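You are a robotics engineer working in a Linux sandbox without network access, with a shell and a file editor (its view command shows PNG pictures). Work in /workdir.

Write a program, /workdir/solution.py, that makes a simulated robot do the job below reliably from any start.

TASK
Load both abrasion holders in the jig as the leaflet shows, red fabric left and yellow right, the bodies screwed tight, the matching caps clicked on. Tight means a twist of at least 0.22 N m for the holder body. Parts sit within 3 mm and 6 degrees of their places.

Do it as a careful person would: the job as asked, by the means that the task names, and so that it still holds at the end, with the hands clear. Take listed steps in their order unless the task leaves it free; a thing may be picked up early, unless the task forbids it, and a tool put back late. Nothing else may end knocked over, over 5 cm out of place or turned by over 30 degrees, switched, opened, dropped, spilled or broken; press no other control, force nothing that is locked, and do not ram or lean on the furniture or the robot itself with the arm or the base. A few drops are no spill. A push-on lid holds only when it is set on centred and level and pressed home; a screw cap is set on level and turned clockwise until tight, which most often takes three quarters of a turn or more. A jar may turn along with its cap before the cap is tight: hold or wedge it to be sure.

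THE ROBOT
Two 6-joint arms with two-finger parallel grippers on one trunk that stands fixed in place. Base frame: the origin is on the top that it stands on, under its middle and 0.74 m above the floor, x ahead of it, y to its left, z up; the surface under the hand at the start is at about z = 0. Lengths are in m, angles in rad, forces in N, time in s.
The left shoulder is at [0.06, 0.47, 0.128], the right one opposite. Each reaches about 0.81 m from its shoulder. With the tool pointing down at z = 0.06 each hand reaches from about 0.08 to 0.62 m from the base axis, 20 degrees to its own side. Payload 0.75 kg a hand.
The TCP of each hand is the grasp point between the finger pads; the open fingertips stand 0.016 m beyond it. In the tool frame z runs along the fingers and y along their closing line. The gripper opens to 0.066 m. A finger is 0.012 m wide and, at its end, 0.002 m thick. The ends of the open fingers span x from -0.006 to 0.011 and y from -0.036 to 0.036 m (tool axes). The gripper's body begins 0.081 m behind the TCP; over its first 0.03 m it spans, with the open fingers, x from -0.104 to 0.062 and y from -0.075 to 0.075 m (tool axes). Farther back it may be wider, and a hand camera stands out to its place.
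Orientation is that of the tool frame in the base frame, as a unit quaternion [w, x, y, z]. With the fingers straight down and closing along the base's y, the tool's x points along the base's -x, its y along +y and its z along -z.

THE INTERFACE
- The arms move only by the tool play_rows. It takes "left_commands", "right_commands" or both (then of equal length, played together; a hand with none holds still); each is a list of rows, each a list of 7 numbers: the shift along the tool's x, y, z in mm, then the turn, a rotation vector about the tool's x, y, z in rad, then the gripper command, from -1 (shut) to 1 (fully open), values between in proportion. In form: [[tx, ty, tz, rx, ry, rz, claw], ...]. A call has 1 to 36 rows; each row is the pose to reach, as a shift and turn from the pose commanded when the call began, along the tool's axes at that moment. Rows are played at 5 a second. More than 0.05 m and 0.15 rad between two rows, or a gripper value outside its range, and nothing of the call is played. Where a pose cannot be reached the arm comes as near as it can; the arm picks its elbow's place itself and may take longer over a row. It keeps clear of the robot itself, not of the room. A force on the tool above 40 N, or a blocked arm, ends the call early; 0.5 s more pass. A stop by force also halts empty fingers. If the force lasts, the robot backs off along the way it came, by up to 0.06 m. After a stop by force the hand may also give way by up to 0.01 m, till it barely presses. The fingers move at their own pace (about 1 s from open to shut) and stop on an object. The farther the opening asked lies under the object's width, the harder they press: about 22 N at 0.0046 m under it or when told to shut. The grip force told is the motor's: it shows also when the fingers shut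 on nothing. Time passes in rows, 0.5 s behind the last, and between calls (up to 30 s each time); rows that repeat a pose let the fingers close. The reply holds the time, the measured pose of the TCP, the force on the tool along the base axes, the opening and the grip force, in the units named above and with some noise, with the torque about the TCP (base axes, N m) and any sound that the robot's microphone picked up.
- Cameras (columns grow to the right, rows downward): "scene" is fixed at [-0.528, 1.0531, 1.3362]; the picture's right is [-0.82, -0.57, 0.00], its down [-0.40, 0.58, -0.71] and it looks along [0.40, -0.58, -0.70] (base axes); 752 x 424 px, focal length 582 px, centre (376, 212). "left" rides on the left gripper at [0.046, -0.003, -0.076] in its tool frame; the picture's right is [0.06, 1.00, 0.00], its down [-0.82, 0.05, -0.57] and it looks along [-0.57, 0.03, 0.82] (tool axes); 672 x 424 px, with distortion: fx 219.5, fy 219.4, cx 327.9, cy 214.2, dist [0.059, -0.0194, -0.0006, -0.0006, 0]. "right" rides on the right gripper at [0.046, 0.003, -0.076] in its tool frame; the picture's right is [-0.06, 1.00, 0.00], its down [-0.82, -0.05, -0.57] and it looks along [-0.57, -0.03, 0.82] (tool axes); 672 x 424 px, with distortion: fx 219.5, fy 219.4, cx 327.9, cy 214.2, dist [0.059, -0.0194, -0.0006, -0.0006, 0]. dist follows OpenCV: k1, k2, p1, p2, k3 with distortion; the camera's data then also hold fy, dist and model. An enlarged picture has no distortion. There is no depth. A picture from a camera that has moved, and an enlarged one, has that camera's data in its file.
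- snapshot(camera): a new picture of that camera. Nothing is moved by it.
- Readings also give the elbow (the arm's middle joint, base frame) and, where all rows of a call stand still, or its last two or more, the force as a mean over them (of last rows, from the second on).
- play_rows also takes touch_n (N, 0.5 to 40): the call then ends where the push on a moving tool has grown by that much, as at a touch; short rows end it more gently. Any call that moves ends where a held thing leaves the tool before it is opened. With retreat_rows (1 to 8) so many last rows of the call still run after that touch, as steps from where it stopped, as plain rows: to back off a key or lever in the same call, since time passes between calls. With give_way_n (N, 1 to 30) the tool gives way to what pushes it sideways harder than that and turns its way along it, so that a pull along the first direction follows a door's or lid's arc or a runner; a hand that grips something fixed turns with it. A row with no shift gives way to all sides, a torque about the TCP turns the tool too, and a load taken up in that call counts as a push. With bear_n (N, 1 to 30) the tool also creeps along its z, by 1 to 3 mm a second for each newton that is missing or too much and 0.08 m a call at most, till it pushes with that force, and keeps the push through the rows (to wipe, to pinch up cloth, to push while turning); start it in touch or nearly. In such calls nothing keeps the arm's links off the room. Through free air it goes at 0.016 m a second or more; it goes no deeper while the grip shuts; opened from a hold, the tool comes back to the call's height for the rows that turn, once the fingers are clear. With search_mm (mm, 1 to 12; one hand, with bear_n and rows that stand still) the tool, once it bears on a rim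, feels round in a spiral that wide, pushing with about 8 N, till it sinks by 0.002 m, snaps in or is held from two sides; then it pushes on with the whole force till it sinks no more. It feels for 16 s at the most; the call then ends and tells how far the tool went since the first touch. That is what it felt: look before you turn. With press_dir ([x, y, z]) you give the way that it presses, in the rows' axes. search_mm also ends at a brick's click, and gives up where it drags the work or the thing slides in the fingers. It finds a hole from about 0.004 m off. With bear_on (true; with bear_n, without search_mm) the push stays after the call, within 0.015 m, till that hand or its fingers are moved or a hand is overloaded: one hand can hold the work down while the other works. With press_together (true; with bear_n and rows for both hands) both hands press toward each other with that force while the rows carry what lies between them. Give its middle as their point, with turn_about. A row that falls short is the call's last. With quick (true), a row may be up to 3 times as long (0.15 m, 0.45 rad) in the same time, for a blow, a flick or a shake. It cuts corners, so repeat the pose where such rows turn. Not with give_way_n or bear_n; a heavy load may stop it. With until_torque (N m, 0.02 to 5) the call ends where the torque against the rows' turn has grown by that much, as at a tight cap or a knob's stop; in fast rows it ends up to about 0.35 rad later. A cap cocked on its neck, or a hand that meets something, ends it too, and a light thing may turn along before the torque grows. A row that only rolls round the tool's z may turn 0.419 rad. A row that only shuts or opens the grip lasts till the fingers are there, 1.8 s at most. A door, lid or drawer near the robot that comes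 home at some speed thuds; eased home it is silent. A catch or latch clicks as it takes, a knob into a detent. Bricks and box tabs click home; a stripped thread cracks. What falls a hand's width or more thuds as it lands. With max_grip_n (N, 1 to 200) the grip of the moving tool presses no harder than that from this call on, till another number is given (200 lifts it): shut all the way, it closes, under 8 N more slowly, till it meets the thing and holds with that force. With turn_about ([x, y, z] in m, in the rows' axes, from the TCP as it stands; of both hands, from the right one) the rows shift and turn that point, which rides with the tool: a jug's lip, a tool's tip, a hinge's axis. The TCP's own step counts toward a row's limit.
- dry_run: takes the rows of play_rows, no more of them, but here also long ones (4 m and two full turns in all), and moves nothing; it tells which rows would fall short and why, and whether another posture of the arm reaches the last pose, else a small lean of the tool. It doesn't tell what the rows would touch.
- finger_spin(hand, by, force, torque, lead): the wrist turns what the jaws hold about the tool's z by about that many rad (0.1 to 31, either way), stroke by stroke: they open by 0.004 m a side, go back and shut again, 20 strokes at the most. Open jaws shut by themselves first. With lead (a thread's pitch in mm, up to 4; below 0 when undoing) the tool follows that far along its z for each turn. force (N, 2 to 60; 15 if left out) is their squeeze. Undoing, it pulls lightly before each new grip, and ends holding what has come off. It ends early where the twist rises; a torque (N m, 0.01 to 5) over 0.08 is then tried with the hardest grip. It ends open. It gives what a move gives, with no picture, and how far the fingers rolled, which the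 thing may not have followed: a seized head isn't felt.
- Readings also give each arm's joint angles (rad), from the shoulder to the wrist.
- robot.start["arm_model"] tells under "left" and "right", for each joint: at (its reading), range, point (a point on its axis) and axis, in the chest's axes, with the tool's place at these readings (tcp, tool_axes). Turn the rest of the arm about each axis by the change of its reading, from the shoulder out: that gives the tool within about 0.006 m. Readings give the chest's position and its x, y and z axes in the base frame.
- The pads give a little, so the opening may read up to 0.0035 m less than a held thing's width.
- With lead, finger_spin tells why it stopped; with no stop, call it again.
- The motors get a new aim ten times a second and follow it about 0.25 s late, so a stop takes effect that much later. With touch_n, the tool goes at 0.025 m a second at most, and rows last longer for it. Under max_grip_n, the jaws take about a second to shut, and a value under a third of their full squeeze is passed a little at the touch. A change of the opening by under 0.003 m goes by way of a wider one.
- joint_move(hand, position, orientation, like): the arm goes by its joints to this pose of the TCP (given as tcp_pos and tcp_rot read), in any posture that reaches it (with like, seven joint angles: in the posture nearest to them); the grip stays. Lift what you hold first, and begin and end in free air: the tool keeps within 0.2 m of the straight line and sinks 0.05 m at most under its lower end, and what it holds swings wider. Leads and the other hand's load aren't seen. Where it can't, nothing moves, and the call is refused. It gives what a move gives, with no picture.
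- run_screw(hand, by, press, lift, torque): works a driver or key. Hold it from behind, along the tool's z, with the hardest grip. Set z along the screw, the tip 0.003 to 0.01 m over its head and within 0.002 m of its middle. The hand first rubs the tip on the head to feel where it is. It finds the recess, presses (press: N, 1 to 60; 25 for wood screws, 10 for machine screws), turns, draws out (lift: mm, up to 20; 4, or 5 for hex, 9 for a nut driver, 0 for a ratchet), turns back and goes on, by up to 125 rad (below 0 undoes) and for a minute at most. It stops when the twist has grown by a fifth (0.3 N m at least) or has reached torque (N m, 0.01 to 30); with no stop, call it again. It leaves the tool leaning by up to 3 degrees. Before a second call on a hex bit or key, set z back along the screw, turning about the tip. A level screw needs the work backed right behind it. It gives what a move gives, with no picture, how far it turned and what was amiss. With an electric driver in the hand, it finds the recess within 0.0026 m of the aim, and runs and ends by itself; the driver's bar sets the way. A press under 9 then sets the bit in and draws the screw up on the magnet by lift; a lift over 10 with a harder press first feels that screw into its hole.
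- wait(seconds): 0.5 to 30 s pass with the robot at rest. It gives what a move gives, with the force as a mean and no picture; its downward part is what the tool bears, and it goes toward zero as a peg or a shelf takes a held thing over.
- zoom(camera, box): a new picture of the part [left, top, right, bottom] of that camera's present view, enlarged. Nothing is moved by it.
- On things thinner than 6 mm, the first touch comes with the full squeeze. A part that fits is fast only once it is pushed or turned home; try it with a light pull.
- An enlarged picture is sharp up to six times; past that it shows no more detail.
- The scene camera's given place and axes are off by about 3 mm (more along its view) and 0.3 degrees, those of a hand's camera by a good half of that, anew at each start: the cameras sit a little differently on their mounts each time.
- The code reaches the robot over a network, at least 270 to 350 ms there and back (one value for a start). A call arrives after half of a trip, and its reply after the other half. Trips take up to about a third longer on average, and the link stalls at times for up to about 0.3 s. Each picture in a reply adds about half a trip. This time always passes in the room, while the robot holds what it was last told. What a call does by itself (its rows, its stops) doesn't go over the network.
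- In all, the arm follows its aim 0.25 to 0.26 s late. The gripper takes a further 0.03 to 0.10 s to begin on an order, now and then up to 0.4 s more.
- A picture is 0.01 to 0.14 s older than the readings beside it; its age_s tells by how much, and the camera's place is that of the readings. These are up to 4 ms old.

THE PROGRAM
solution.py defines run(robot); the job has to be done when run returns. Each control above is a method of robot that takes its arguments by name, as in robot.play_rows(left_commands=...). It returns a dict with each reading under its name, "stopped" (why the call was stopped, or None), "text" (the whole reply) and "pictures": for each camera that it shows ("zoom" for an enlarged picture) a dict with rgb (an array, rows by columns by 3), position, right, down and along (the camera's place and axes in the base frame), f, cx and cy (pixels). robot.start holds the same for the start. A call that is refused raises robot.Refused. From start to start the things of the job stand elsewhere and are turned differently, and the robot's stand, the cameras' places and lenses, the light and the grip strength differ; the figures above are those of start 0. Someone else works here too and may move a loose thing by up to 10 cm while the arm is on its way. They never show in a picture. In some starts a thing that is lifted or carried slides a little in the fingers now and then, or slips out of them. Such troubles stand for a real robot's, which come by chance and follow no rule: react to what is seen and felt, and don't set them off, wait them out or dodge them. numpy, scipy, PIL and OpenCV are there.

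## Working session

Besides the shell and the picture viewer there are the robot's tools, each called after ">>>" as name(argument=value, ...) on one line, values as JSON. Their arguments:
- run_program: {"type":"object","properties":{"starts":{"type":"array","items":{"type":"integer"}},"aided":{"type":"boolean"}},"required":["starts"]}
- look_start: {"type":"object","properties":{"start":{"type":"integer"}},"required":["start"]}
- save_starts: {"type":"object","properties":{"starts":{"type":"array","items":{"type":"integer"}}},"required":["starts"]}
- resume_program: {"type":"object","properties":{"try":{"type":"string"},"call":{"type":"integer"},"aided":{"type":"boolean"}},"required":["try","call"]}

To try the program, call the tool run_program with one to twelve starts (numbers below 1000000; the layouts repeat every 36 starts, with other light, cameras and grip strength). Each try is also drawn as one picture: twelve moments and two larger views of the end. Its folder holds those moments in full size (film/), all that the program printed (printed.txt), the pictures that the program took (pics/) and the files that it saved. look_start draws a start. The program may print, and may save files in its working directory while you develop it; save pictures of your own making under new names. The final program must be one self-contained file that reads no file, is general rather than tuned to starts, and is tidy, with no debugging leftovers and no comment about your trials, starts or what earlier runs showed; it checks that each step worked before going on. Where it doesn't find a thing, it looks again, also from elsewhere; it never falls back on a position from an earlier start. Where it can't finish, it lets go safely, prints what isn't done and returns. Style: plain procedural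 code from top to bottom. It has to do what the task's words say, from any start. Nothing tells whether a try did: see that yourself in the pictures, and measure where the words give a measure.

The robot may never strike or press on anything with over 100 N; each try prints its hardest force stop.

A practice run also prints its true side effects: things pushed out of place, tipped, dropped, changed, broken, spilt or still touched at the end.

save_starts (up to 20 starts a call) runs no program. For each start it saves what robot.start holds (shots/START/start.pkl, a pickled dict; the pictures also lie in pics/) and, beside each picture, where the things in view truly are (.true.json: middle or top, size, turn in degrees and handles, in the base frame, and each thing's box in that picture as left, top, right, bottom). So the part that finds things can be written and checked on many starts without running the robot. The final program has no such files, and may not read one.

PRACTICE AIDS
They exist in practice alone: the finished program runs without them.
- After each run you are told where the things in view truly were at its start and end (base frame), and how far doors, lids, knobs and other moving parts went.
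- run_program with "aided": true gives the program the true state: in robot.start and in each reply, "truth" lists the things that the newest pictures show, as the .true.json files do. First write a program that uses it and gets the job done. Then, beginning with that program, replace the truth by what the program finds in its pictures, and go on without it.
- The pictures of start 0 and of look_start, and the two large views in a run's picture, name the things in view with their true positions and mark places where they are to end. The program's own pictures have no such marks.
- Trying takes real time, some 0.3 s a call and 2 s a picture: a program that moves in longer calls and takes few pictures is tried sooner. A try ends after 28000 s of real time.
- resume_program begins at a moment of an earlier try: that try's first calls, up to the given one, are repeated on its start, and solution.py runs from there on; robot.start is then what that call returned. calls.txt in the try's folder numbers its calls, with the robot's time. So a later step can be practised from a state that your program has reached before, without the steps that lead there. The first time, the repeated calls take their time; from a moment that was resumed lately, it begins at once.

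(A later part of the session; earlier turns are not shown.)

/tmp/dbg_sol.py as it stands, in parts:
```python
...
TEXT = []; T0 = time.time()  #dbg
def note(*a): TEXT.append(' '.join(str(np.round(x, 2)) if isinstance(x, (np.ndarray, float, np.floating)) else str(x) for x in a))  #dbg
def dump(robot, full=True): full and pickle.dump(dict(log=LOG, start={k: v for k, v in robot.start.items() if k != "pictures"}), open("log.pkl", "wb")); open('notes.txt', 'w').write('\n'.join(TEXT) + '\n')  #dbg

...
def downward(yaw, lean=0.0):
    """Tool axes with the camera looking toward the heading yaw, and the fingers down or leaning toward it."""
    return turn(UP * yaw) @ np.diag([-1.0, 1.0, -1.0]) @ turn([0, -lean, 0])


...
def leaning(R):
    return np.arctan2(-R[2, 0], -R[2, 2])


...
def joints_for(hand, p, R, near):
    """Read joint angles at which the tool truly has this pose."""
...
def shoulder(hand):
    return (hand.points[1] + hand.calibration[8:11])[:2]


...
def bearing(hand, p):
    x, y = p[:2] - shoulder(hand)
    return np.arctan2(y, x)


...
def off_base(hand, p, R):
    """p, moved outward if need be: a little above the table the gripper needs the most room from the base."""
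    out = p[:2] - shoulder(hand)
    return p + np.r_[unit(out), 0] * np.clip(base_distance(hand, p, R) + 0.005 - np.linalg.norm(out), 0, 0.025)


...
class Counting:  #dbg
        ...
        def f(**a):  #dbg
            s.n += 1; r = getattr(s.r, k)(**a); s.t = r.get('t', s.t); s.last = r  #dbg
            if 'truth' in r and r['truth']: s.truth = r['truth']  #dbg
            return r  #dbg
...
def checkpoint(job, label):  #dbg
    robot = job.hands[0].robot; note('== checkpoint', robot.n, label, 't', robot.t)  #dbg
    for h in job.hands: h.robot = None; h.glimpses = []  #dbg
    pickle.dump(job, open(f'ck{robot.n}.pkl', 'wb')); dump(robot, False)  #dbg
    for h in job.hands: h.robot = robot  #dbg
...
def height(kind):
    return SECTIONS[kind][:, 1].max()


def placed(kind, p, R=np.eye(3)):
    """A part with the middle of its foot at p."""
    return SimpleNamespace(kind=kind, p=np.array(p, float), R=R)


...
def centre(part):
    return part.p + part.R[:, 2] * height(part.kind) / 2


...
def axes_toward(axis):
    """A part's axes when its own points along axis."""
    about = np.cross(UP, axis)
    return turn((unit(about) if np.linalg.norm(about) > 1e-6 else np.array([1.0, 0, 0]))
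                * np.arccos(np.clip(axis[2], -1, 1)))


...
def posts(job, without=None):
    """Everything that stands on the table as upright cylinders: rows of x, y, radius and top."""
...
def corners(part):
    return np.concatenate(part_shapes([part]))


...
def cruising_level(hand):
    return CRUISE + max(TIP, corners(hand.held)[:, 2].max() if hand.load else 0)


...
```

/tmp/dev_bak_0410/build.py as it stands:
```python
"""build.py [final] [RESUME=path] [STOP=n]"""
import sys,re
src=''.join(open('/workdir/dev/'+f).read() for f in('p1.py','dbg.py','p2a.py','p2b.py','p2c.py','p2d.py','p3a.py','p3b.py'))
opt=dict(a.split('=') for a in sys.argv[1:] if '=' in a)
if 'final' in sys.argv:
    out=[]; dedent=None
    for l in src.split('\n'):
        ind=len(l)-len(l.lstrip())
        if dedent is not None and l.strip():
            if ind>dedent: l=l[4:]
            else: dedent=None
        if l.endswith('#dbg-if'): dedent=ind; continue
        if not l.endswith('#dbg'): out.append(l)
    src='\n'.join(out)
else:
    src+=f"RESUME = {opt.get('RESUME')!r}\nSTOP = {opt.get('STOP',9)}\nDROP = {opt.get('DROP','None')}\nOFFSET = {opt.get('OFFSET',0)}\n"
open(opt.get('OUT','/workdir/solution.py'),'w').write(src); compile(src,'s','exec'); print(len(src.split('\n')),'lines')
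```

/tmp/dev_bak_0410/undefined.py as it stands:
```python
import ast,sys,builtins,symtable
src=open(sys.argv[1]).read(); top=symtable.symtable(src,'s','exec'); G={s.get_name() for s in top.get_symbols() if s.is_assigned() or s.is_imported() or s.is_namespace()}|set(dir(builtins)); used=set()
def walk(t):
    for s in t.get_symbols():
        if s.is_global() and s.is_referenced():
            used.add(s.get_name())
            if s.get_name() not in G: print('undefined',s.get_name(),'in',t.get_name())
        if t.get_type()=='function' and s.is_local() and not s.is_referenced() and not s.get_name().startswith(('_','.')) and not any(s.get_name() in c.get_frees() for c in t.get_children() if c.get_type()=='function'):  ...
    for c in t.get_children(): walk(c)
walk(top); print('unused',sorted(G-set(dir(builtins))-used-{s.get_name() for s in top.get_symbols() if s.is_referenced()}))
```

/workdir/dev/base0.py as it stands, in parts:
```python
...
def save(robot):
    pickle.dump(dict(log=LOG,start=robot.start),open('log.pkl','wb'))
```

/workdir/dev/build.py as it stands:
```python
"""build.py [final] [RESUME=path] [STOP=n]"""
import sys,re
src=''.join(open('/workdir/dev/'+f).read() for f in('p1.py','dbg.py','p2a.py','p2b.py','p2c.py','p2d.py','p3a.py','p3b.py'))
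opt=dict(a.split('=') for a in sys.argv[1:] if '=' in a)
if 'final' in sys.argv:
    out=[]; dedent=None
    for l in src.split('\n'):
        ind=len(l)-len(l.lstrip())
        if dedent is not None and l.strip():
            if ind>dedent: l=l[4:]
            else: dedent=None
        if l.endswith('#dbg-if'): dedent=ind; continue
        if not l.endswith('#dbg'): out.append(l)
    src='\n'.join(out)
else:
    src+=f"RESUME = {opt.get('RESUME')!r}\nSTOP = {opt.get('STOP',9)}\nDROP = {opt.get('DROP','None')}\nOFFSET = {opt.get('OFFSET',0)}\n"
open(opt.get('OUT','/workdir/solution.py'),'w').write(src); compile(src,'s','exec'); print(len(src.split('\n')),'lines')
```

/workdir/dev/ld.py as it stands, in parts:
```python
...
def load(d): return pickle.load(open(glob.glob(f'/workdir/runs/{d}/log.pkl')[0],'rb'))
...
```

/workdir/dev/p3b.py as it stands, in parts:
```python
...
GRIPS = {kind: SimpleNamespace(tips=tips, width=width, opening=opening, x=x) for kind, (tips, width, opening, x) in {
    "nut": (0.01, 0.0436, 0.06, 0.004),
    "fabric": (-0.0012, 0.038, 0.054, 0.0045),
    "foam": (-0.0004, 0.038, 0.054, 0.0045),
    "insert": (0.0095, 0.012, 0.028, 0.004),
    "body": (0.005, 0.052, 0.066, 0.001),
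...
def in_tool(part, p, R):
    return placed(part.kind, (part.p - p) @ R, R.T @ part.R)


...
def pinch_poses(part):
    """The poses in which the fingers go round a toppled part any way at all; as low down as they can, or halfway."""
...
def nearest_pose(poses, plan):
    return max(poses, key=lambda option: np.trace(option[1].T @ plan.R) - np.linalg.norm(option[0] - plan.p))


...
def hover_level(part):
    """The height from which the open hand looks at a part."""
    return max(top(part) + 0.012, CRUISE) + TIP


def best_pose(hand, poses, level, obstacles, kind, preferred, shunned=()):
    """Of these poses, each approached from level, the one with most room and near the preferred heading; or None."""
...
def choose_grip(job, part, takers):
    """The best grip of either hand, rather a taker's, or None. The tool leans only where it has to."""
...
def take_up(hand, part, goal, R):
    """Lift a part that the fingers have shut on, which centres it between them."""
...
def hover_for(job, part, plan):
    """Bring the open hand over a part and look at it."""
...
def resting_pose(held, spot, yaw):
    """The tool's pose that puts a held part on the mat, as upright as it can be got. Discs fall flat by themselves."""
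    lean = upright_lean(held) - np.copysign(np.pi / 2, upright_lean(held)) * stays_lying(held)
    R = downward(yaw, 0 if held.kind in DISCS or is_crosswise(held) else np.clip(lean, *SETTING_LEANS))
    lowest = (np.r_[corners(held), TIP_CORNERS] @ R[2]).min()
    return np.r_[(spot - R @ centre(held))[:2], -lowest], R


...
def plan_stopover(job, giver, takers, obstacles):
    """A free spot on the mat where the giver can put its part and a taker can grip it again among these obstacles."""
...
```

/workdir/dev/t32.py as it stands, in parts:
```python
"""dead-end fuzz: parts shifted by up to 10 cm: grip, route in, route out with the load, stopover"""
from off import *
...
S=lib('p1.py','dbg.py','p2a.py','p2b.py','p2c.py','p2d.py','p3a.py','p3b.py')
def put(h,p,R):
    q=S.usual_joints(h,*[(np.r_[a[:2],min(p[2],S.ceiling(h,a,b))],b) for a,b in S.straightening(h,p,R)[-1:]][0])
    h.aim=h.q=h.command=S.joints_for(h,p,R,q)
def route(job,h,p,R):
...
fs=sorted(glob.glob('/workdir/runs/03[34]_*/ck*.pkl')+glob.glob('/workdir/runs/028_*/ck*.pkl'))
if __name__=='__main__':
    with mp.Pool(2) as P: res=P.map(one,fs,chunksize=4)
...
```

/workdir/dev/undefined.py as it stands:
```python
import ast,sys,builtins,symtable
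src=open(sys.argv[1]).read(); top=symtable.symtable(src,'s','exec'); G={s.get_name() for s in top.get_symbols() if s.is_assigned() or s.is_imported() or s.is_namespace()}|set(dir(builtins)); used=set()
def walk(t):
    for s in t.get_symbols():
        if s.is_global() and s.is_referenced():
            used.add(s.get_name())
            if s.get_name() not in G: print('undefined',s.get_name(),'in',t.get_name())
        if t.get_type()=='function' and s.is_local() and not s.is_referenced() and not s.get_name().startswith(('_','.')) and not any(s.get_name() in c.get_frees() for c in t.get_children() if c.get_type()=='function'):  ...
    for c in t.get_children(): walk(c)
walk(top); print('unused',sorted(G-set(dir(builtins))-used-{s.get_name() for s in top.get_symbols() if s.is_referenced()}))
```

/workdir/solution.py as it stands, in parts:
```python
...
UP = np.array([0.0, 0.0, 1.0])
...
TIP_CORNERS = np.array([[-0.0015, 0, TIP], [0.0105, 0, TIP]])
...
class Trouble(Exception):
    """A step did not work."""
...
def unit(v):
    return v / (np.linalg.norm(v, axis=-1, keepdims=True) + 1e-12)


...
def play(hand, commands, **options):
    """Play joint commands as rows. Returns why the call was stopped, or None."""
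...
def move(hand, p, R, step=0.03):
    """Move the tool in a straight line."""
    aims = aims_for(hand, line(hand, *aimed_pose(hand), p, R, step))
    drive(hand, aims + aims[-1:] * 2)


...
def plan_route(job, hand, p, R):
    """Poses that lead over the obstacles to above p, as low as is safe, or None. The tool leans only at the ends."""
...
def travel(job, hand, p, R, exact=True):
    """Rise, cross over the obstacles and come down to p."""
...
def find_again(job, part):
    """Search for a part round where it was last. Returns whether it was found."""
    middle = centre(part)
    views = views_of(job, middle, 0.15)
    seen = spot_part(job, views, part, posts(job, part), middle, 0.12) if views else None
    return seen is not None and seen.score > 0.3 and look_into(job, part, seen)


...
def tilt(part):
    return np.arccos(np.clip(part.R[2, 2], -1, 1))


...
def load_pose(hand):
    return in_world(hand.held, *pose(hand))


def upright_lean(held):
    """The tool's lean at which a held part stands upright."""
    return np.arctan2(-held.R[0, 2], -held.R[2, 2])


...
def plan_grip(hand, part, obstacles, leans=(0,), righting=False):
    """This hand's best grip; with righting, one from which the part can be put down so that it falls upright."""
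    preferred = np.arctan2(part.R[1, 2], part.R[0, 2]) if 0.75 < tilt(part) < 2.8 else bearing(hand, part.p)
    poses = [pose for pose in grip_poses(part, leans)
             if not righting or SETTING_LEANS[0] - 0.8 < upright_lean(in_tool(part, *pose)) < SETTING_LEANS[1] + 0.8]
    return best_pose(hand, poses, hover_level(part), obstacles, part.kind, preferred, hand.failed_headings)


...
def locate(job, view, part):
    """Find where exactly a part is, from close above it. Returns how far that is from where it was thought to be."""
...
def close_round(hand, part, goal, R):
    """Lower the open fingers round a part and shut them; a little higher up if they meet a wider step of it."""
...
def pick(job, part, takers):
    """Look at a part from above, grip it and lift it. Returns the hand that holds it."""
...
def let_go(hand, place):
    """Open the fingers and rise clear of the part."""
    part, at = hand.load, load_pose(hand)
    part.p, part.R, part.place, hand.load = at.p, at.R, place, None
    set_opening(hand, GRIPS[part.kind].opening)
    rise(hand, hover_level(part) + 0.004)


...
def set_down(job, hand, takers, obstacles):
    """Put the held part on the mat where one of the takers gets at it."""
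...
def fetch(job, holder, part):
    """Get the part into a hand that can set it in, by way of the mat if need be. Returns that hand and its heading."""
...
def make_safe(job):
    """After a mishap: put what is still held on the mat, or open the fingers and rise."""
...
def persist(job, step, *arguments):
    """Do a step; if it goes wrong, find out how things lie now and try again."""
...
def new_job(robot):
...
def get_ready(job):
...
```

```bash
cd /workdir/dev; cat > t33.py <<'E'
"""toppled parts anywhere: proper grip / pinch / none, and routes for the pinch"""
from t32 import *
def lying(kind,spot,a):
    down={'body':0.6,'spindle':0.0,'cap':0.0,'weight':0.0}[kind]
    axis=np.array([np.cos(a)*np.cos(down),np.sin(a)*np.cos(down),-np.sin(down)])
    p=S.placed(kind,spot-axis*S.height(kind)/2,S.axes_toward(axis)); p.p[2]-=S.corners(p)[:,2].min(); return p
def one(f):
    rng=np.random.default_rng(zlib.crc32(f.encode())+int(sys.argv[1]))
    try: job=pickle.load(open(f,'rb'))
    except Exception as e: return None
    for h in job.hands: h.failed_headings=[]
    holder=min(job.holders,key=lambda h:len(h.parts)); name=holder.names[len(holder.parts)]; kind=name.split()[-1]
    c=[p for p in job.parts if p.name==name and p.place in('mat','rack')]
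    if not c or kind not in('body','spindle','cap'): return None
    part=max(c,key=lambda p:p.p[1]*holder.side); obs=S.posts(job,part); src=part.p.copy()
    for _ in range(200):
        s=rng.uniform(0,1)*(rng.random()<.7); spot=src*(1-s)+np.r_[holder.axis,0]*s+np.r_[rng.normal(0,.025,2),0]
        if rng.random()<.25:
            h=job.hands[rng.integers(2)]; b=-h.side*rng.uniform(-.3,1.7); spot=np.r_[S.shoulder(h)+rng.uniform(.125,.19)*np.array([np.cos(b),np.sin(b)]),0]
        new=lying(kind,spot,rng.uniform(0,6.3)); pts=np.r_[S.corners(new),[S.centre(new)]]
        if (np.linalg.norm(obs[:,None,:2]-pts[:,:2],axis=2)-obs[:,2:3]).min()>0: break
    else: return None
    part.p,part.R,part.place=new.p,new.R,'loose'; tag=(f.split('runs/')[1],kind,(spot[:2]*1000).round().tolist(),int(min(np.linalg.norm(spot[:2]-S.shoulder(h)) for h in job.hands)*1000))
    for h in job.hands: h.load=None; h.trim=np.zeros(3); h.opening=S.OPEN; put(h,np.array([0.27,0.42*h.side,0.17]),S.downward(-0.3*h.side))
    grip=S.choose_grip(job,part,[])
    if grip and grip.room>-0.003: return 'grip',tag
    plans=[S.best_pose(h,S.pinch_poses(part),S.hover_level(part),S.posts(job,part),kind,S.bearing(h,part.p)) for h in job.hands]
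    plan=max(filter(None,plans),key=lambda p:p.merit,default=None)
    if plan is None or plan.room<(-0.008 if grip is None else 0): return ('tight' if grip else 'none'),tag,plan and round(plan.room*1000)
    h=plan.hand; h.opening=S.GRIPS[kind].opening; stage='in'
    try:
        t=route(job,h,S.off_base(h,np.r_[plan.p[:2],S.hover_level(part)],plan.R),plan.R)
        h.aim=S.joints_for(h,S.off_base(h,plan.p+S.UP*0.025,plan.R),plan.R,h.aim)
        h.held=S.in_tool(part,plan.p,plan.R); h.load=part; part.place='hand'; stage='stopover'
        st=S.plan_stopover(job,h,job.hands,S.posts(job)); p,R=S.resting_pose(h.held,st.spot,st.yaw); stage='out'
        t2=route(job,h,np.r_[p[:2],S.cruising_level(h)],R)
    except S.Trouble as e: return 'pinchfail',tag,stage,str(e),round(plan.room*1000),round(S.leaning(plan.R),2)
    return 'pinch',tag,round(plan.room*1000),round(S.leaning(plan.R),2),round(h.held.R[1,2],2),t,t2
if __name__=='__main__':
    import collections
    with mp.Pool(2) as P: res=[r for r in P.map(one,fs,chunksize=4) if r]
    print(collections.Counter((r[1][1],r[0]) for r in res))
    for r in sorted(res,key=lambda r:(r[0],r[1][1])):
        if r[0]!='grip': print(r[0],r[1][1:],*r[2:])
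E
time OMP_NUM_THREADS=1 python t33.py 1
```

```text
Counter({('body', 'grip'): 41, ('spindle', 'grip'): 40, ('cap', 'grip'): 31, ('cap', 'pinch'): 13, ('body', 'pinch'): 4, ('spindle', 'pinch'): 2, ('spindle', 'tight'): 2})
pinch ('body', [180.0, -388.0], 138) 16 -0.6 0.8 None None
pinch ('body', [122.0, 319.0], 153) 18 -0.0 -0.69 None None
pinch ('body', [86.0, -335.0], 145) 16 -0.6 -0.59 None None
pinch ('body', [220.0, -395.0], 162) 17 -0.0 0.69 None None
pinch ('cap', [180.0, 378.0], 145) 19 -0.35 -0.6 None None
pinch ('cap', [194.0, 71.0], 419) 8 -0.6 -0.77 None None
pinch ('cap', [147.0, -369.0], 134) 16 -0.6 0.59 None None
pinch ('cap', [61.0, -327.0], 131) 16 -0.6 -0.96 None None
pinch ('cap', [164.0, 376.0], 145) 20 -0.35 -0.96 None None
pinch ('cap', [158.0, 361.0], 148) 10 -0.0 -0.82 None None
pinch ('cap', [181.0, -358.0], 144) 23 -0.35 -0.99 None None
pinch ('cap', [136.0, 354.0], 155) 18 -0.0 0.92 None None
pinch ('cap', [174.0, -384.0], 140) 18 -0.35 -0.89 None None
pinch ('cap', [114.0, -332.0], 144) 21 -0.35 0.88 None None
pinch ('cap', [183.0, 85.0], 391) 10 0.8 0.79 None None
pinch ('cap', [428.0, -138.0], 478) 5 -0.0 -0.99 None None
pinch ('cap', [54.0, -316.0], 137) 12 -0.35 0.97 None None
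pinch ('spindle', [392.0, 102.0], 489) 3 0.3 0.36 None None
pinch ('spindle', [208.0, -446.0], 141) 20 -0.35 0.58 None None
tight ('spindle', [324.0, -78.0], 461) -5
tight ('spindle', [322.0, 82.0], 467) -3
real	0m13.442s
user	0m24.287s
sys	0m0.179s
```

```bash
cd /workdir/dev; for s in 2 3 4 5; do OMP_NUM_THREADS=1 python t33.py $s | grep -v "^pinch (.*None None$\|^tight"; done
cat > pinchtest.py <<'E'

def topple(job, part, rng, hand):
    global choose_grip
    keep = choose_grip
    def forced(job, part, takers):
        plan = plan_grip(hand, part, posts(job, part), (-0.6,))
        return plan if plan and plan.room > 0 else None
    choose_grip = forced
    try: pick(job, part, job.hands)
    finally: choose_grip = keep
    for _ in range(300):
        spot = np.r_[job.jig[0] + rng.uniform(-0.14, 0.04), rng.uniform(0.12, 0.26) * hand.side, 0]
        ob = posts(job)
        if (np.linalg.norm(ob[:, :2] - spot[:2], axis=1) - ob[:, 2]).min() < 0.05: continue
        R = downward(rng.uniform(-3, 3), 0.85)
        p = np.r_[(spot - R @ centre(hand.held))[:2], -(np.r_[corners(hand.held), TIP_CORNERS] @ R[2]).min()]
        plan = best_pose(hand, [(p, R)], cruising_level(hand), ob, 'body', 0)
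        if plan and plan.room > 0.008 and plan_route(job, hand, np.r_[p[:2], cruising_level(hand)], R): break
    travel(job, hand, np.r_[p[:2], cruising_level(hand)], R)
    move(hand, p + UP * 0.002, R, 0.008)
    let_go(hand, 'lost')

def to_base(job, part, hand, rng):
    if not find_again(job, part): raise Trouble('not found')
    want = rng.uniform(0.55, 0.97)
    poses = [(p, R) for p, R in pinch_poses(part) if abs(leaning(R) + 0.35) < 0.01 and abs(abs(unit(part.R[:, 2] * [1, 1, 0]) @ R[:, 1]) - want) < 0.12]
    plan = best_pose(hand, poses, hover_level(part), posts(job, part), part.kind, bearing(hand, part.p))
    if not plan or plan.room < 0: raise Trouble('no forced pinch')
    locate(job, hover_for(job, part, plan), part)
    goal, R = nearest_pose(pinch_poses(part), plan)
    close_round(hand, part, goal, R); take_up(hand, part, goal, R)
    note('!! W', part.kind, round(hand.held.R[1, 2], 2), int(hand.width * 1000), 'tilt', tilt(part))
    if hand.width < 0.5 * GRIPS[part.kind].width: raise Trouble('forced pinch empty')
    r = 0.142 if part.kind == 'body' else 0.135
    for _ in range(300):
        b = -hand.side * (np.pi / 4) * rng.choice([0, 1, 2]) + rng.uniform(-0.15, 0.15)
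        spot = np.r_[shoulder(hand) + r * np.array([np.cos(b), np.sin(b)]), 0]
        ob = posts(job); ob = ob[np.linalg.norm(ob[:, :2] - shoulder(hand), axis=1) > 0.01]
        if (np.linalg.norm(ob[:, :2] - spot[:2], axis=1) - ob[:, 2]).min() > 0.07: break
    R = downward(b, -0.35); p = np.r_[(spot - R @ centre(hand.held))[:2], goal[2]]
    out = np.array([np.cos(b), np.sin(b), 0])
    travel(job, hand, np.r_[p[:2], cruising_level(hand)] + out * 0.04, R)
    move(hand, p + UP * 0.008 + out * 0.02, R, 0.008)
    for q in (p + UP * 0.004, p):
        try: move(hand, q, R, 0.006)
        except Trouble as t: note('   harness', t)
    at = load_pose(hand); part.p, part.R, part.place, hand.load = at.p, at.R, 'lost', None
    hand.opening = GRIPS[part.kind].opening; play(hand, [hand.command] * 2)
    move(hand, p + UP * 0.06 + out * 0.01, R, 0.012); move(hand, p + UP * 0.07 + out * 0.05, R, 0.012)
    note('!! PUT')

def recover(job, holder, name, hand):
    part = min((p for p in job.parts if p.name == name), key=lambda p: (p.place not in ('lost', 'loose'), np.linalg.norm(p.p[:2] - shoulder(hand))))
    hand, yaw = fetch(job, holder, part)
    note('!! GOT', upright_lean(hand.held))
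    set_down(job, hand, [hand], posts(job))
    if part.place == 'lost': find_again(job, part)

def run(robot):
    robot = Counting(robot); job = new_job(robot)
    try:
        get_ready(job); rng = np.random.default_rng(int(abs(job.jig[0]) * 1e7)); flip = rng.integers(2)
        for hand, holder, kind in zip(job.hands, job.holders, ('body', 'cap') if flip else ('cap', 'body')):
            c = [p for p in job.parts if p.kind == kind and p.place == 'mat' and (plan_grip(hand, p, posts(job, p), (-0.6,)) or SimpleNamespace(room=0)).room > 0.002]
            if not c: note('!! skip'); continue
            part = c[0]
            try:
                topple(job, part, rng, hand); to_base(job, part, hand, rng)
            except Trouble as t: note('!! harness', t); make_safe(job)
            checkpoint(job, 'recover')
            try: persist(job, recover, holder, part.name, hand)
            except Trouble as t: note('!! FAILED', t); break
    except (Trouble, robot.Refused) as t: print('Stopped', t)
    except Exception as e: import traceback; print('CRASH', traceback.format_exc()[-500:])
    print('t', robot.t, [t.replace('trouble ', '')[3:34] for t in TEXT if t.startswith('!!')][:24]); dump(robot)
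E
python build.py; cat pinchtest.py >> ../solution.py; python undefined.py ../solution.py | grep -v "unused local"
```

```text
Counter({('body', 'grip'): 38, ('spindle', 'grip'): 33, ('cap', 'grip'): 32, ('cap', 'pinch'): 12, ('spindle', 'pinch'): 9, ('body', 'pinch'): 7, ('spindle', 'tight'): 2})
Counter({('body', 'grip'): 41, ('spindle', 'grip'): 37, ('cap', 'grip'): 29, ('cap', 'pinch'): 15, ('spindle', 'pinch'): 6, ('body', 'pinch'): 4, ('spindle', 'tight'): 1})
Counter({('body', 'grip'): 37, ('spindle', 'grip'): 29, ('cap', 'grip'): 29, ('cap', 'pinch'): 15, ('spindle', 'pinch'): 13, ('body', 'pinch'): 8, ('spindle', 'tight'): 2})
Counter({('body', 'grip'): 41, ('spindle', 'grip'): 36, ('cap', 'grip'): 30, ('cap', 'pinch'): 14, ('spindle', 'pinch'): 8, ('body', 'pinch'): 4})
2609 lines
undefined part in top
unused ['OFFSET', 'T0', 'copy', 'os', 'run']
```

>>> run_program(starts=[400,401,402,403,404,405,406,407], aided=true)

```text
start 400: the program ran to its end; ended at 39 s after 22 calls; force stops 0; side effects: none; picture: runs/041_start400/film.png
truly, at the start (base frame, m): ring nut middle [0.112, 0.093, 0.007], turned -80.0 degrees; red fabric disc middle [0.364, -0.141, 0.02], turned 89.0 degrees; foam disc middle [0.366, 0.121, 0.021], turned 90.0 degrees; steel insert middle [0.248, 0.16, 0.009], turned -87.0 degrees; spindle middle [0.362, -0.014, 0.051], turned 90.0 degrees; loading weight middle [0.251, 0.279, 0.012], turned -78.0 degrees; ring nut middle [0.284, -0.217, 0.007], turned -110.0 degrees; yellow fabric disc middle [0.362, 0.055, 0.02], turned 90.0 degrees; foam disc middle [0.362, -0.205, 0.021], turned 90.0 degrees; steel insert middle [0.196, -0.426, 0.009], turned 167.0 degrees; spindle middle [0.362, -0.066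, 0.051], turned 90.0 degrees; loading weight middle [0.428, -0.311, 0.012], turned -8.0 degrees; holder body middle [0.158, 0.274, 0.021], turned 64.0 degrees; red marker cap middle [0.137, -0.143, 0.008], turned -99.0 degrees; holder body middle [0.372, -0.506, 0.021], turned -1.0 degrees; yellow marker cap middle [0.126, -0.017, 0.008], turned 174.0 degrees
truly, at the end (base frame, m): ring nut middle [0.112, 0.093, 0.007], turned -80.0 degrees; red fabric disc middle [0.364, -0.141, 0.02], turned 89.0 degrees; foam disc middle [0.366, 0.121, 0.021], turned 90.0 degrees; steel insert middle [0.248, 0.16, 0.009], turned -87.0 degrees; spindle middle [0.362, -0.014, 0.051], turned 90.0 degrees; loading weight middle [0.251, 0.279, 0.012], turned -78.0 degrees; ring nut middle [0.284, -0.217, 0.007], turned -110.0 degrees; yellow fabric disc middle [0.362, 0.055, 0.02], turned 90.0 degrees; foam disc middle [0.362, -0.205, 0.021], turned 90.0 degrees; steel insert middle [0.196, -0.426, 0.009], turned 167.0 degrees; spindle middle [0.362, -0.066, 0.051], turned 90.0 degrees; loading weight middle [0.428, -0.311, 0.012], turned -8.0 degrees; holder body middle [0.158, 0.274, 0.021], turned 64.0 degrees; red marker cap middle [0.137, -0.143, 0.008], turned -99.0 degrees; holder body middle [0.372, -0.506, 0.021], turned -1.0 degrees; yellow marker cap middle [0.126, -0.017, 0.008], turned 174.0 degrees
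Stopped the left camera does not make out the jig
t 38.1 []

start 401: the program ran to its end; ended at 1762 s after 619 calls; force stops 0; side effects: none; picture: runs/041_start401/film.png
truly, at the start (base frame, m): ring nut middle [0.135, 0.111, 0.007], turned 44.0 degrees; red fabric disc middle [0.362, -0.135, 0.02], turned 90.0 degrees; foam disc middle [0.362, 0.125, 0.021], turned 90.0 degrees; steel insert middle [0.425, 0.041, 0.009], turned 144.0 degrees; spindle middle [0.362, -0.014, 0.051], turned 90.0 degrees; loading weight middle [0.236, 0.328, 0.012], turned 32.0 degrees; ring nut middle [0.23, -0.304, 0.007], turned 103.0 degrees; yellow fabric disc middle [0.362, 0.055, 0.02], turned 90.0 degrees; foam disc middle [0.362, -0.205, 0.021], turned 90.0 degrees; steel insert middle [0.305, -0.158, 0.009], turned 90.0 degrees; spindle middle [0.362, -0.066, 0.051], turned 90.0 degrees; loading weight middle [0.217, -0.402, 0.012], turned -175.0 degrees; holder body middle [0.345, 0.291, 0.021], turned -142.0 degrees; red marker cap middle [0.239, -0.183, 0.008], turned -80.0 degrees; holder body middle [0.429, -0.335, 0.021], turned 162.0 degrees; yellow marker cap middle [0.152, -0.097, 0.008], turned 104.0 degrees
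truly, at the end (base frame, m): ring nut middle [0.135, 0.111, 0.007], turned 44.0 degrees; red fabric disc middle [0.362, -0.135, 0.02], turned 90.0 degrees; foam disc middle [0.362, 0.125, 0.021], turned 90.0 degrees; steel insert middle [0.425, 0.041, 0.009], turned 144.0 degrees; spindle middle [0.362, -0.014, 0.051], turned 90.0 degrees; loading weight middle [0.236, 0.328, 0.012], turned 32.0 degrees; ring nut middle [0.23, -0.304, 0.007], turned 103.0 degrees; yellow fabric disc middle [0.362, 0.055, 0.02], turned 90.0 degrees; foam disc middle [0.362, -0.205, 0.021], turned 90.0 degrees; steel insert middle [0.305, -0.158, 0.009], turned 90.0 degrees; spindle middle [0.362, -0.066, 0.051], turned 90.0 degrees; loading weight middle [0.217, -0.402, 0.012], turned -175.0 degrees; holder body middle [0.345, 0.291, 0.021], turned -142.0 degrees; red marker cap middle [0.171, -0.034, 0.009], turned 169.0 degrees; holder body middle [0.166, -0.169, 0.021], turned 15.0 degrees; yellow marker cap middle [0.152, -0.097, 0.008], turned 104.0 degrees
Trying again: the body is not where it was
Trying again: the right arm was stopped (stopped in row 6 (right hand): the held thing left the tool; the commanded pose is now the measured one)
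Trying again: the right arm was stopped (stopped in row 8 (right hand): the held thing left the tool; the commanded pose is now the measured one)
t 1761.8 ['W cap -0.85 20 tilt 1.53', 'PUT', 'pinch? red cap [216.09 477.55  ', 'GOT 1.54', 'W body -0.46 47 tilt 2.09', 'PUT', 'pinch? body [  46.24 -284.17   ', 'the body is not where it was', 'the right arm was stopped (stop', 'the right arm was stopped (stop', 'GOT -0.0']

start 402: the program ran to its end; ended at 523 s after 210 calls; force stops 0; side effects: none; picture: runs/041_start402/film.png
truly, at the start (base frame, m): ring nut middle [0.262, 0.443, 0.007], turned -147.0 degrees; red fabric disc middle [0.362, -0.017, 0.016], turned 89.0 degrees; foam disc middle [0.362, 0.225, 0.021], turned 90.0 degrees; steel insert middle [0.097, 0.279, 0.009], turned 32.0 degrees; spindle middle [0.362, 0.086, 0.051], turned 90.0 degrees; loading weight middle [0.206, 0.314, 0.012], turned 176.0 degrees; ring nut middle [0.118, 0.036, 0.007], turned -147.0 degrees; yellow fabric disc middle [0.362, 0.155, 0.02], turned 90.0 degrees; foam disc middle [0.359, -0.081, 0.015], turned 84.0 degrees; steel insert middle [0.252, -0.165, 0.009], turned 56.0 degrees; spindle middle [0.362, 0.034, 0.051], turned 90.0 degrees; loading weight middle [0.395, -0.192, 0.012], turned 114.0 degrees; holder body middle [0.297, 0.302, 0.021], turned -18.0 degrees; red marker cap middle [0.224, -0.081, 0.008], turned 89.0 degrees; holder body middle [0.271, -0.347, 0.021], turned 166.0 degrees; yellow marker cap middle [0.125, 0.224, 0.008], turned -169.0 degrees
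truly, at the end (base frame, m): ring nut middle [0.262, 0.443, 0.007], turned -147.0 degrees; red fabric disc middle [0.362, -0.017, 0.016], turned 89.0 degrees; foam disc middle [0.362, 0.225, 0.021], turned 90.0 degrees; steel insert middle [0.097, 0.279, 0.009], turned 32.0 degrees; spindle middle [0.362, 0.086, 0.051], turned 90.0 degrees; loading weight middle [0.206, 0.314, 0.012], turned 176.0 degrees; ring nut middle [0.118, 0.036, 0.007], turned -147.0 degrees; yellow fabric disc middle [0.362, 0.155, 0.02], turned 90.0 degrees; foam disc middle [0.359, -0.081, 0.015], turned 84.0 degrees; steel insert middle [0.252, -0.165, 0.009], turned 56.0 degrees; spindle middle [0.362, 0.034, 0.051], turned 90.0 degrees; loading weight middle [0.395, -0.192, 0.012], turned 114.0 degrees; holder body middle [0.144, 0.133, 0.021], turned -51.0 degrees; red marker cap middle [0.169, -0.03, 0.009], turned -170.0 degrees; holder body middle [0.271, -0.347, 0.021], turned 166.0 degrees; yellow marker cap middle [0.125, 0.224, 0.008], turned -169.0 degrees
Trying again: the body is not where it was
t 522.0 ['harness the body is not where i', 'the body is not where it was', 'GOT 0.0', 'W cap 0.85 20 tilt 1.54', 'PUT', 'pinch? red cap [ 190.99 -371.82', 'GOT 1.56']

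start 403: the program ran to its end; ended at 740 s after 265 calls; force stops 0; side effects: none; picture: runs/041_start403/film.png
truly, at the start (base frame, m): ring nut middle [0.405, 0.296, 0.007], turned 163.0 degrees; red fabric disc middle [0.313, -0.064, 0.015], turned 94.0 degrees; foam disc middle [0.308, 0.173, 0.021], turned 92.0 degrees; steel insert middle [0.183, 0.25, 0.009], turned 5.0 degrees; spindle middle [0.312, 0.036, 0.051], turned 90.0 degrees; loading weight middle [0.218, 0.186, 0.012], turned -94.0 degrees; ring nut middle [0.104, 0.003, 0.007], turned -125.0 degrees; yellow fabric disc middle [0.312, 0.097, 0.02], turned 90.0 degrees; foam disc middle [0.314, -0.137, 0.017], turned 98.0 degrees; steel insert middle [0.2, -0.228, 0.009], turned -52.0 degrees; spindle middle [0.312, -0.016, 0.051], turned 90.0 degrees; loading weight middle [0.079, -0.296, 0.012], turned -104.0 degrees; holder body middle [0.047, 0.295, 0.021], turned 22.0 degrees; red marker cap middle [0.353, -0.395, 0.008], turned -44.0 degrees; holder body middle [0.348, -0.286, 0.021], turned -115.0 degrees; yellow marker cap middle [0.26, 0.296, 0.008], turned -141.0 degrees
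truly, at the end (base frame, m): ring nut middle [0.405, 0.296, 0.007], turned 163.0 degrees; red fabric disc middle [0.313, -0.064, 0.015], turned 94.0 degrees; foam disc middle [0.308, 0.173, 0.021], turned 92.0 degrees; steel insert middle [0.189, 0.312, 0.009], turned 5.0 degrees; spindle middle [0.312, 0.036, 0.051], turned 90.0 degrees; loading weight middle [0.218, 0.186, 0.012], turned -94.0 degrees; ring nut middle [0.104, 0.003, 0.007], turned -125.0 degrees; yellow fabric disc middle [0.312, 0.097, 0.02], turned 90.0 degrees; foam disc middle [0.314, -0.137, 0.017], turned 98.0 degrees; steel insert middle [0.2, -0.229, 0.009], turned -51.0 degrees; spindle middle [0.312, -0.016, 0.051], turned 90.0 degrees; loading weight middle [0.079, -0.296, 0.012], turned -104.0 degrees; holder body middle [0.047, 0.295, 0.021], turned 22.0 degrees; red marker cap middle [0.353, -0.395, 0.008], turned -44.0 degrees; holder body middle [0.107, -0.101, 0.021], turned 137.0 degrees; yellow marker cap middle [0.106, 0.086, 0.009], turned -61.0 degrees
t 740.2 ['W cap -0.75 21 tilt 1.57', 'PUT', 'pinch? yellow cap [210.45 508.0', 'GOT 1.51', 'W body -0.65 13 tilt 2.11', 'harness forced pinch empty', 'GOT -0.01']

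start 404: the program ran to its end; ended at 690 s after 262 calls; force stops 0; side effects: none; picture: runs/041_start404/film.png
truly, at the start (base frame, m): ring nut middle [0.071, 0.177, 0.007], turned 140.0 degrees; red fabric disc middle [0.361, -0.138, 0.02], turned 87.0 degrees; foam disc middle [0.366, 0.133, 0.021], turned 90.0 degrees; steel insert middle [0.273, 0.199, 0.009], turned 32.0 degrees; spindle middle [0.362, -0.014, 0.051], turned 90.0 degrees; loading weight middle [0.147, 0.011, 0.012], turned -163.0 degrees; ring nut middle [0.132, -0.21, 0.007], turned 138.0 degrees; yellow fabric disc middle [0.361, 0.065, 0.02], turned 93.0 degrees; foam disc middle [0.362, -0.205, 0.021], turned 90.0 degrees; steel insert middle [0.04, -0.255, 0.009], turned -39.0 degrees; spindle middle [0.362, -0.066, 0.051], turned 90.0 degrees; loading weight middle [0.225, -0.376, 0.012], turned 1.0 degrees; holder body middle [0.049, 0.319, 0.021], turned 111.0 degrees; red marker cap middle [0.234, -0.319, 0.008], turned 149.0 degrees; holder body middle [0.346, -0.319, 0.021], turned 15.0 degrees; yellow marker cap middle [0.448, 0.153, 0.008], turned -57.0 degrees
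truly, at the end (base frame, m): ring nut middle [0.07, 0.177, 0.007], turned 140.0 degrees; red fabric disc middle [0.361, -0.138, 0.02], turned 87.0 degrees; foam disc middle [0.366, 0.133, 0.021], turned 90.0 degrees; steel insert middle [0.273, 0.199, 0.009], turned 32.0 degrees; spindle middle [0.362, -0.014, 0.051], turned 90.0 degrees; loading weight middle [0.147, 0.011, 0.012], turned -163.0 degrees; ring nut middle [0.132, -0.21, 0.007], turned 138.0 degrees; yellow fabric disc middle [0.361, 0.065, 0.02], turned 93.0 degrees; foam disc middle [0.362, -0.205, 0.021], turned 90.0 degrees; steel insert middle [0.04, -0.255, 0.009], turned -39.0 degrees; spindle middle [0.362, -0.066, 0.051], turned 90.0 degrees; loading weight middle [0.225, -0.376, 0.012], turned 1.0 degrees; holder body middle [0.151, -0.086, 0.021], turned 11.0 degrees; red marker cap middle [0.175, 0.078, 0.009], turned 170.0 degrees; holder body middle [0.346, -0.319, 0.021], turned 15.0 degrees; yellow marker cap middle [0.448, 0.153, 0.008], turned -57.0 degrees
t 689.3 ['W body -0.75 13 tilt 2.12', 'harness forced pinch empty', 'GOT -0.0', 'W cap 0.93 15 tilt 1.56', 'PUT', 'pinch? red cap [ 188.5  -485.94', 'GOT 1.56']

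start 405: the program ran to its end; ended at 834 s after 296 calls; force stops 0; side effects: none; picture: runs/041_start405/film.png
truly, at the start (base frame, m): ring nut middle [0.285, 0.204, 0.007], turned 140.0 degrees; red fabric disc middle [0.362, -0.035, 0.02], turned 90.0 degrees; foam disc middle [0.358, 0.215, 0.021], turned 91.0 degrees; steel insert middle [0.414, 0.389, 0.009], turned 36.0 degrees; spindle middle [0.362, 0.086, 0.051], turned 90.0 degrees; loading weight middle [0.376, 0.465, 0.012], turned -160.0 degrees; ring nut middle [0.275, -0.339, 0.007], turned 89.0 degrees; yellow fabric disc middle [0.361, 0.159, 0.02], turned 91.0 degrees; foam disc middle [0.362, -0.105, 0.021], turned 90.0 degrees; steel insert middle [0.365, -0.202, 0.009], turned 138.0 degrees; spindle middle [0.362, 0.034, 0.051], turned 90.0 degrees; loading weight middle [0.112, 0.055, 0.012], turned -80.0 degrees; holder body middle [0.293, 0.292, 0.021], turned 102.0 degrees; red marker cap middle [0.336, -0.306, 0.008], turned -51.0 degrees; holder body middle [0.243, -0.237, 0.021], turned -121.0 degrees; yellow marker cap middle [0.42, 0.253, 0.008], turned -143.0 degrees
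truly, at the end (base frame, m): ring nut middle [0.285, 0.204, 0.007], turned 140.0 degrees; red fabric disc middle [0.362, -0.035, 0.02], turned 90.0 degrees; foam disc middle [0.358, 0.215, 0.021], turned 91.0 degrees; steel insert middle [0.414, 0.389, 0.009], turned 36.0 degrees; spindle middle [0.362, 0.086, 0.051], turned 90.0 degrees; loading weight middle [0.376, 0.465, 0.012], turned -160.0 degrees; ring nut middle [0.275, -0.339, 0.007], turned 89.0 degrees; yellow fabric disc middle [0.361, 0.159, 0.02], turned 91.0 degrees; foam disc middle [0.362, -0.105, 0.021], turned 90.0 degrees; steel insert middle [0.365, -0.202, 0.009], turned 138.0 degrees; spindle middle [0.362, 0.034, 0.051], turned 90.0 degrees; loading weight middle [0.112, 0.055, 0.012], turned -80.0 degrees; holder body middle [0.153, -0.04, 0.021], turned 64.0 degrees; red marker cap middle [0.165, 0.109, 0.009], turned -30.0 degrees; holder body middle [0.243, -0.237, 0.021], turned -121.0 degrees; yellow marker cap middle [0.42, 0.253, 0.008], turned -143.0 degrees
t 832.6 ['W body -0.59 46 tilt 2.11', 'PUT', 'pinch? body [100.48 338.51  29.', 'GOT 0.0', 'W cap 0.72 21 tilt 1.6', 'PUT', 'pinch? red cap [ 190.89 -459.18', 'GOT 1.57']

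start 406: the program ran to its end; ended at 705 s after 265 calls; force stops 0; side effects: none; picture: runs/041_start406/film.png
truly, at the start (base frame, m): ring nut middle [0.257, 0.521, 0.007], turned -129.0 degrees; red fabric disc middle [0.36, -0.028, 0.02], turned 93.0 degrees; foam disc middle [0.362, 0.225, 0.021], turned 90.0 degrees; steel insert middle [0.358, 0.35, 0.009], turned -54.0 degrees; spindle middle [0.362, 0.086, 0.051], turned 90.0 degrees; loading weight middle [0.289, 0.221, 0.012], turned -78.0 degrees; ring nut middle [0.189, -0.357, 0.007], turned -122.0 degrees; yellow fabric disc middle [0.359, 0.158, 0.02], turned 92.0 degrees; foam disc middle [0.362, -0.105, 0.021], turned 90.0 degrees; steel insert middle [0.151, -0.136, 0.009], turned -102.0 degrees; spindle middle [0.362, 0.034, 0.051], turned 90.0 degrees; loading weight middle [0.312, -0.325, 0.012], turned -111.0 degrees; holder body middle [0.086, 0.168, 0.021], turned -102.0 degrees; red marker cap middle [0.319, -0.162, 0.008], turned 135.0 degrees; holder body middle [0.234, -0.18, 0.021], turned -78.0 degrees; yellow marker cap middle [0.164, 0.325, 0.008], turned -16.0 degrees
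truly, at the end (base frame, m): ring nut middle [0.257, 0.521, 0.007], turned -129.0 degrees; red fabric disc middle [0.36, -0.028, 0.02], turned 93.0 degrees; foam disc middle [0.362, 0.225, 0.021], turned 90.0 degrees; steel insert middle [0.358, 0.35, 0.009], turned -54.0 degrees; spindle middle [0.362, 0.086, 0.051], turned 90.0 degrees; loading weight middle [0.289, 0.221, 0.012], turned -78.0 degrees; ring nut middle [0.189, -0.357, 0.007], turned -122.0 degrees; yellow fabric disc middle [0.359, 0.158, 0.02], turned 92.0 degrees; foam disc middle [0.362, -0.105, 0.021], turned 90.0 degrees; steel insert middle [0.151, -0.136, 0.009], turned -102.0 degrees; spindle middle [0.362, 0.034, 0.051], turned 90.0 degrees; loading weight middle [0.312, -0.325, 0.012], turned -111.0 degrees; holder body middle [0.086, 0.168, 0.021], turned -102.0 degrees; red marker cap middle [0.16, 0.135, 0.009], turned -1.0 degrees; holder body middle [0.148, 0.058, 0.021], turned -72.0 degrees; yellow marker cap middle [0.164, 0.325, 0.008], turned -16.0 degrees
t 703.6 ['W body 0.69 14 tilt 2.1', 'harness forced pinch empty', 'GOT -0.0', 'W cap 0.74 21 tilt 1.56', 'PUT', 'pinch? red cap [ 216.58 -466.99', 'GOT 1.58']

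start 407: the program ran to its end; ended at 810 s after 293 calls; force stops 0; side effects: none; picture: runs/041_start407/film.png
truly, at the start (base frame, m): ring nut middle [0.175, -0.123, 0.007], turned -82.0 degrees; red fabric disc middle [0.36, -0.138, 0.02], turned 89.0 degrees; foam disc middle [0.362, 0.126, 0.021], turned 89.0 degrees; steel insert middle [0.255, 0.181, 0.009], turned -92.0 degrees; spindle middle [0.362, -0.014, 0.051], turned 90.0 degrees; loading weight middle [0.128, 0.035, 0.012], turned -46.0 degrees; ring nut middle [0.192, -0.471, 0.007], turned 144.0 degrees; yellow fabric disc middle [0.363, 0.041, 0.018], turned 85.0 degrees; foam disc middle [0.36, -0.194, 0.021], turned 94.0 degrees; steel insert middle [0.177, -0.31, 0.009], turned -155.0 degrees; spindle middle [0.362, -0.066, 0.051], turned 90.0 degrees; loading weight middle [0.413, -0.462, 0.012], turned -136.0 degrees; holder body middle [0.184, 0.142, 0.021], turned -100.0 degrees; red marker cap middle [0.486, -0.298, 0.008], turned -25.0 degrees; holder body middle [0.138, -0.227, 0.021], turned -100.0 degrees; yellow marker cap middle [0.491, 0.221, 0.008], turned -27.0 degrees
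truly, at the end (base frame, m): ring nut middle [0.175, -0.123, 0.007], turned -82.0 degrees; red fabric disc middle [0.36, -0.138, 0.02], turned 89.0 degrees; foam disc middle [0.362, 0.126, 0.021], turned 89.0 degrees; steel insert middle [0.255, 0.181, 0.009], turned -92.0 degrees; spindle middle [0.362, -0.014, 0.051], turned 90.0 degrees; loading weight middle [0.128, 0.035, 0.012], turned -46.0 degrees; ring nut middle [0.192, -0.471, 0.007], turned 144.0 degrees; yellow fabric disc middle [0.363, 0.041, 0.018], turned 85.0 degrees; foam disc middle [0.36, -0.194, 0.021], turned 94.0 degrees; steel insert middle [0.177, -0.31, 0.009], turned -155.0 degrees; spindle middle [0.362, -0.066, 0.051], turned 90.0 degrees; loading weight middle [0.413, -0.462, 0.012], turned -136.0 degrees; holder body middle [0.272, -0.225, 0.021], turned 80.0 degrees; red marker cap middle [0.486, -0.298, 0.008], turned -25.0 degrees; holder body middle [0.138, -0.227, 0.021], turned -100.0 degrees; yellow marker cap middle [0.16, -0.039, 0.009], turned -11.0 degrees
t 810.2 ['W cap 0.71 21 tilt 1.59', 'PUT', 'pinch? yellow cap [210.77 475.3', 'GOT 1.59', 'W body 0.83 13 tilt 2.09', 'harness forced pinch empty', 'GOT 0.0']
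```

```bash
cd /workdir; cd runs/041_start400; cat notes.txt | cut -c1-200; ls pics; sed -n 160,225p /workdir/dev/p3a.py | cut -c1-160; python - <<'E'
from PIL import Image
import glob
fs=sorted(glob.glob('pics/*.png'))
fs=[f for f in fs if 'scene' not in f][-9:]
ims=[Image.open(f).convert('RGB') for f in fs]
W=Image.new('RGB',(672*3,424*3))
for i,im in enumerate(ims):
    im.thumbnail((672,424)); W.paste(im,((i%3)*672,(i//3)*424))
W.save('/tmp/v400.png'); print(fs)
E
```

```text
   anchor 0.9 [-0.08  4.03  0.13 -0.74  0.26 -0.19] [-0.08  4.03  0.13 -0.74  0.26 -0.19] []
   anchor 5.0 [-0.75  0.7   0.41  1.86  2.97  1.58] [-0.75  0.7   0.41  1.86  2.97  1.58] []
   mount left [-0.29  1.14  1.78] 1.0 0.11
000_left.json
000_left.png
000_right.json
000_right.png
000_scene.json
000_scene.png
007_left.json
007_left.png
010_left.json
010_left.png
012_left.json
012_left.png
015_left.json
015_left.png
017_left.json
017_left.png
020_left.json
020_left.png
022_left.json
022_left.png
025_left.json
025_left.png
027_left.json
027_left.png


# ---------------------------------------------------------------- calibrating and searching

def find_jig(job):
    for x, y in ((0.27, 0.1), (0.2, 0.18), (0.33, 0.2)):
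        for hand in job.hands:
            move(hand, np.array([x, y * hand.side, 0.22]), downward(0), 0.04)
            job.jig = spot_jig(look(hand))
            if job.jig is not None:
                job.working = hand
                return
            move(hand, np.array([0.27, 0.42 * hand.side, 0.2]), downward(0), 0.04)
    raise Trouble("the jig was not found")


def calibrate(job, hand):
    """Look at the jig from several poses and fit the arm's calibration to what is seen."""
    make_way(job, hand)
    mounted, views = False, []
    for x, y, z, yaw in ((0, 0.09, 0.15, 0), (0, 0.07, 0.075, 0), (0, 0.05, 0.075, -1.4), (-0.02, 0.14, 0.12, -1.3),
                         (0, 0.12, 0.22, 0.3), (-0.06, 0.08, 0.12, -0.6), (0, 0.1, 0.12, 0.6), (0, 0.16, 0.18, -1.0)):
        p = job.jig + [x, y * hand.side, z]
        while p[2] > ceiling(hand, p) - 0.02:
            p[1] += 0.01 * hand.side
        move(hand, p, downward(yaw * hand.side), 0.04)
        view = look(hand)
        mounted = mounted or calibrate_mount(hand, view)
        view.p, view.R = camera_pose(hand, view.q)
        seen = fit_jig(view, job.jig, (8, 5, 3, 2), np.array([0.01] * 3 + [0.03] * 3)) if len(hand.views) > 1 else None
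        seen = seen or rough_jig_fit(view, job.jig)
        views.append(view)
        if seen is not None:
            hand.views.append(seen)
            recalibrate(hand)
        if mounted and len(hand.views) >= 5:
            break
    if len(hand.views) < 3:
        raise Trouble(f"the {hand.name} camera does not make out the jig")
    for view in views:
        (view.p, view.R), view.tool = camera_pose(hand, view.q), true_pose(hand, view.q)
    return [views[0], views[-1]]


def survey_views(job, hand, places):
    views = []
    hand.trim, hand.opening = np.zeros(3), 0.0
    for x, y, z, yaw in places:
        p = np.array([x, y * hand.side, z])
        p[2] = min(z, ceiling(hand, p) - 0.005)
        R = downward(yaw * hand.side)
        make_way(job, hand)
        if job.leaflet is None:
            move(hand, p, R, 0.04)
        elif plan_route(job, hand, p, R):
            travel(job, hand, p, R, exact=False)
        else:
            continue
        views.append(look(hand))
    return views


# Poses (x, y, z, heading) from which the left camera searches its half of the table; the right one mirrors them.
SURVEYS = ([(0.08, 0.22, 0.27, 0), (0.2, 0.24, 0.27, -0.6), (0.3, 0.28, 0.27, 0), (0.43, 0.28, 0.27, 0)],
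           [(0.36, 0.1, 0.2, -0.8), (0.2, 0.08, 0.2, -1.5), (0.1, 0.25, 0.2, -1.6), (0.22, 0.36, 0.2, 1.2),
            (0.36, 0.36, 0.2, 1.0), (0.42, 0.25, 0.22, -1.0)])
['pics/007_left.png', 'pics/010_left.png', 'pics/012_left.png', 'pics/015_left.png', 'pics/017_left.png', 'pics/020_left.png', 'pics/022_left.png', 'pics/025_left.png', 'pics/027_left.png']
```

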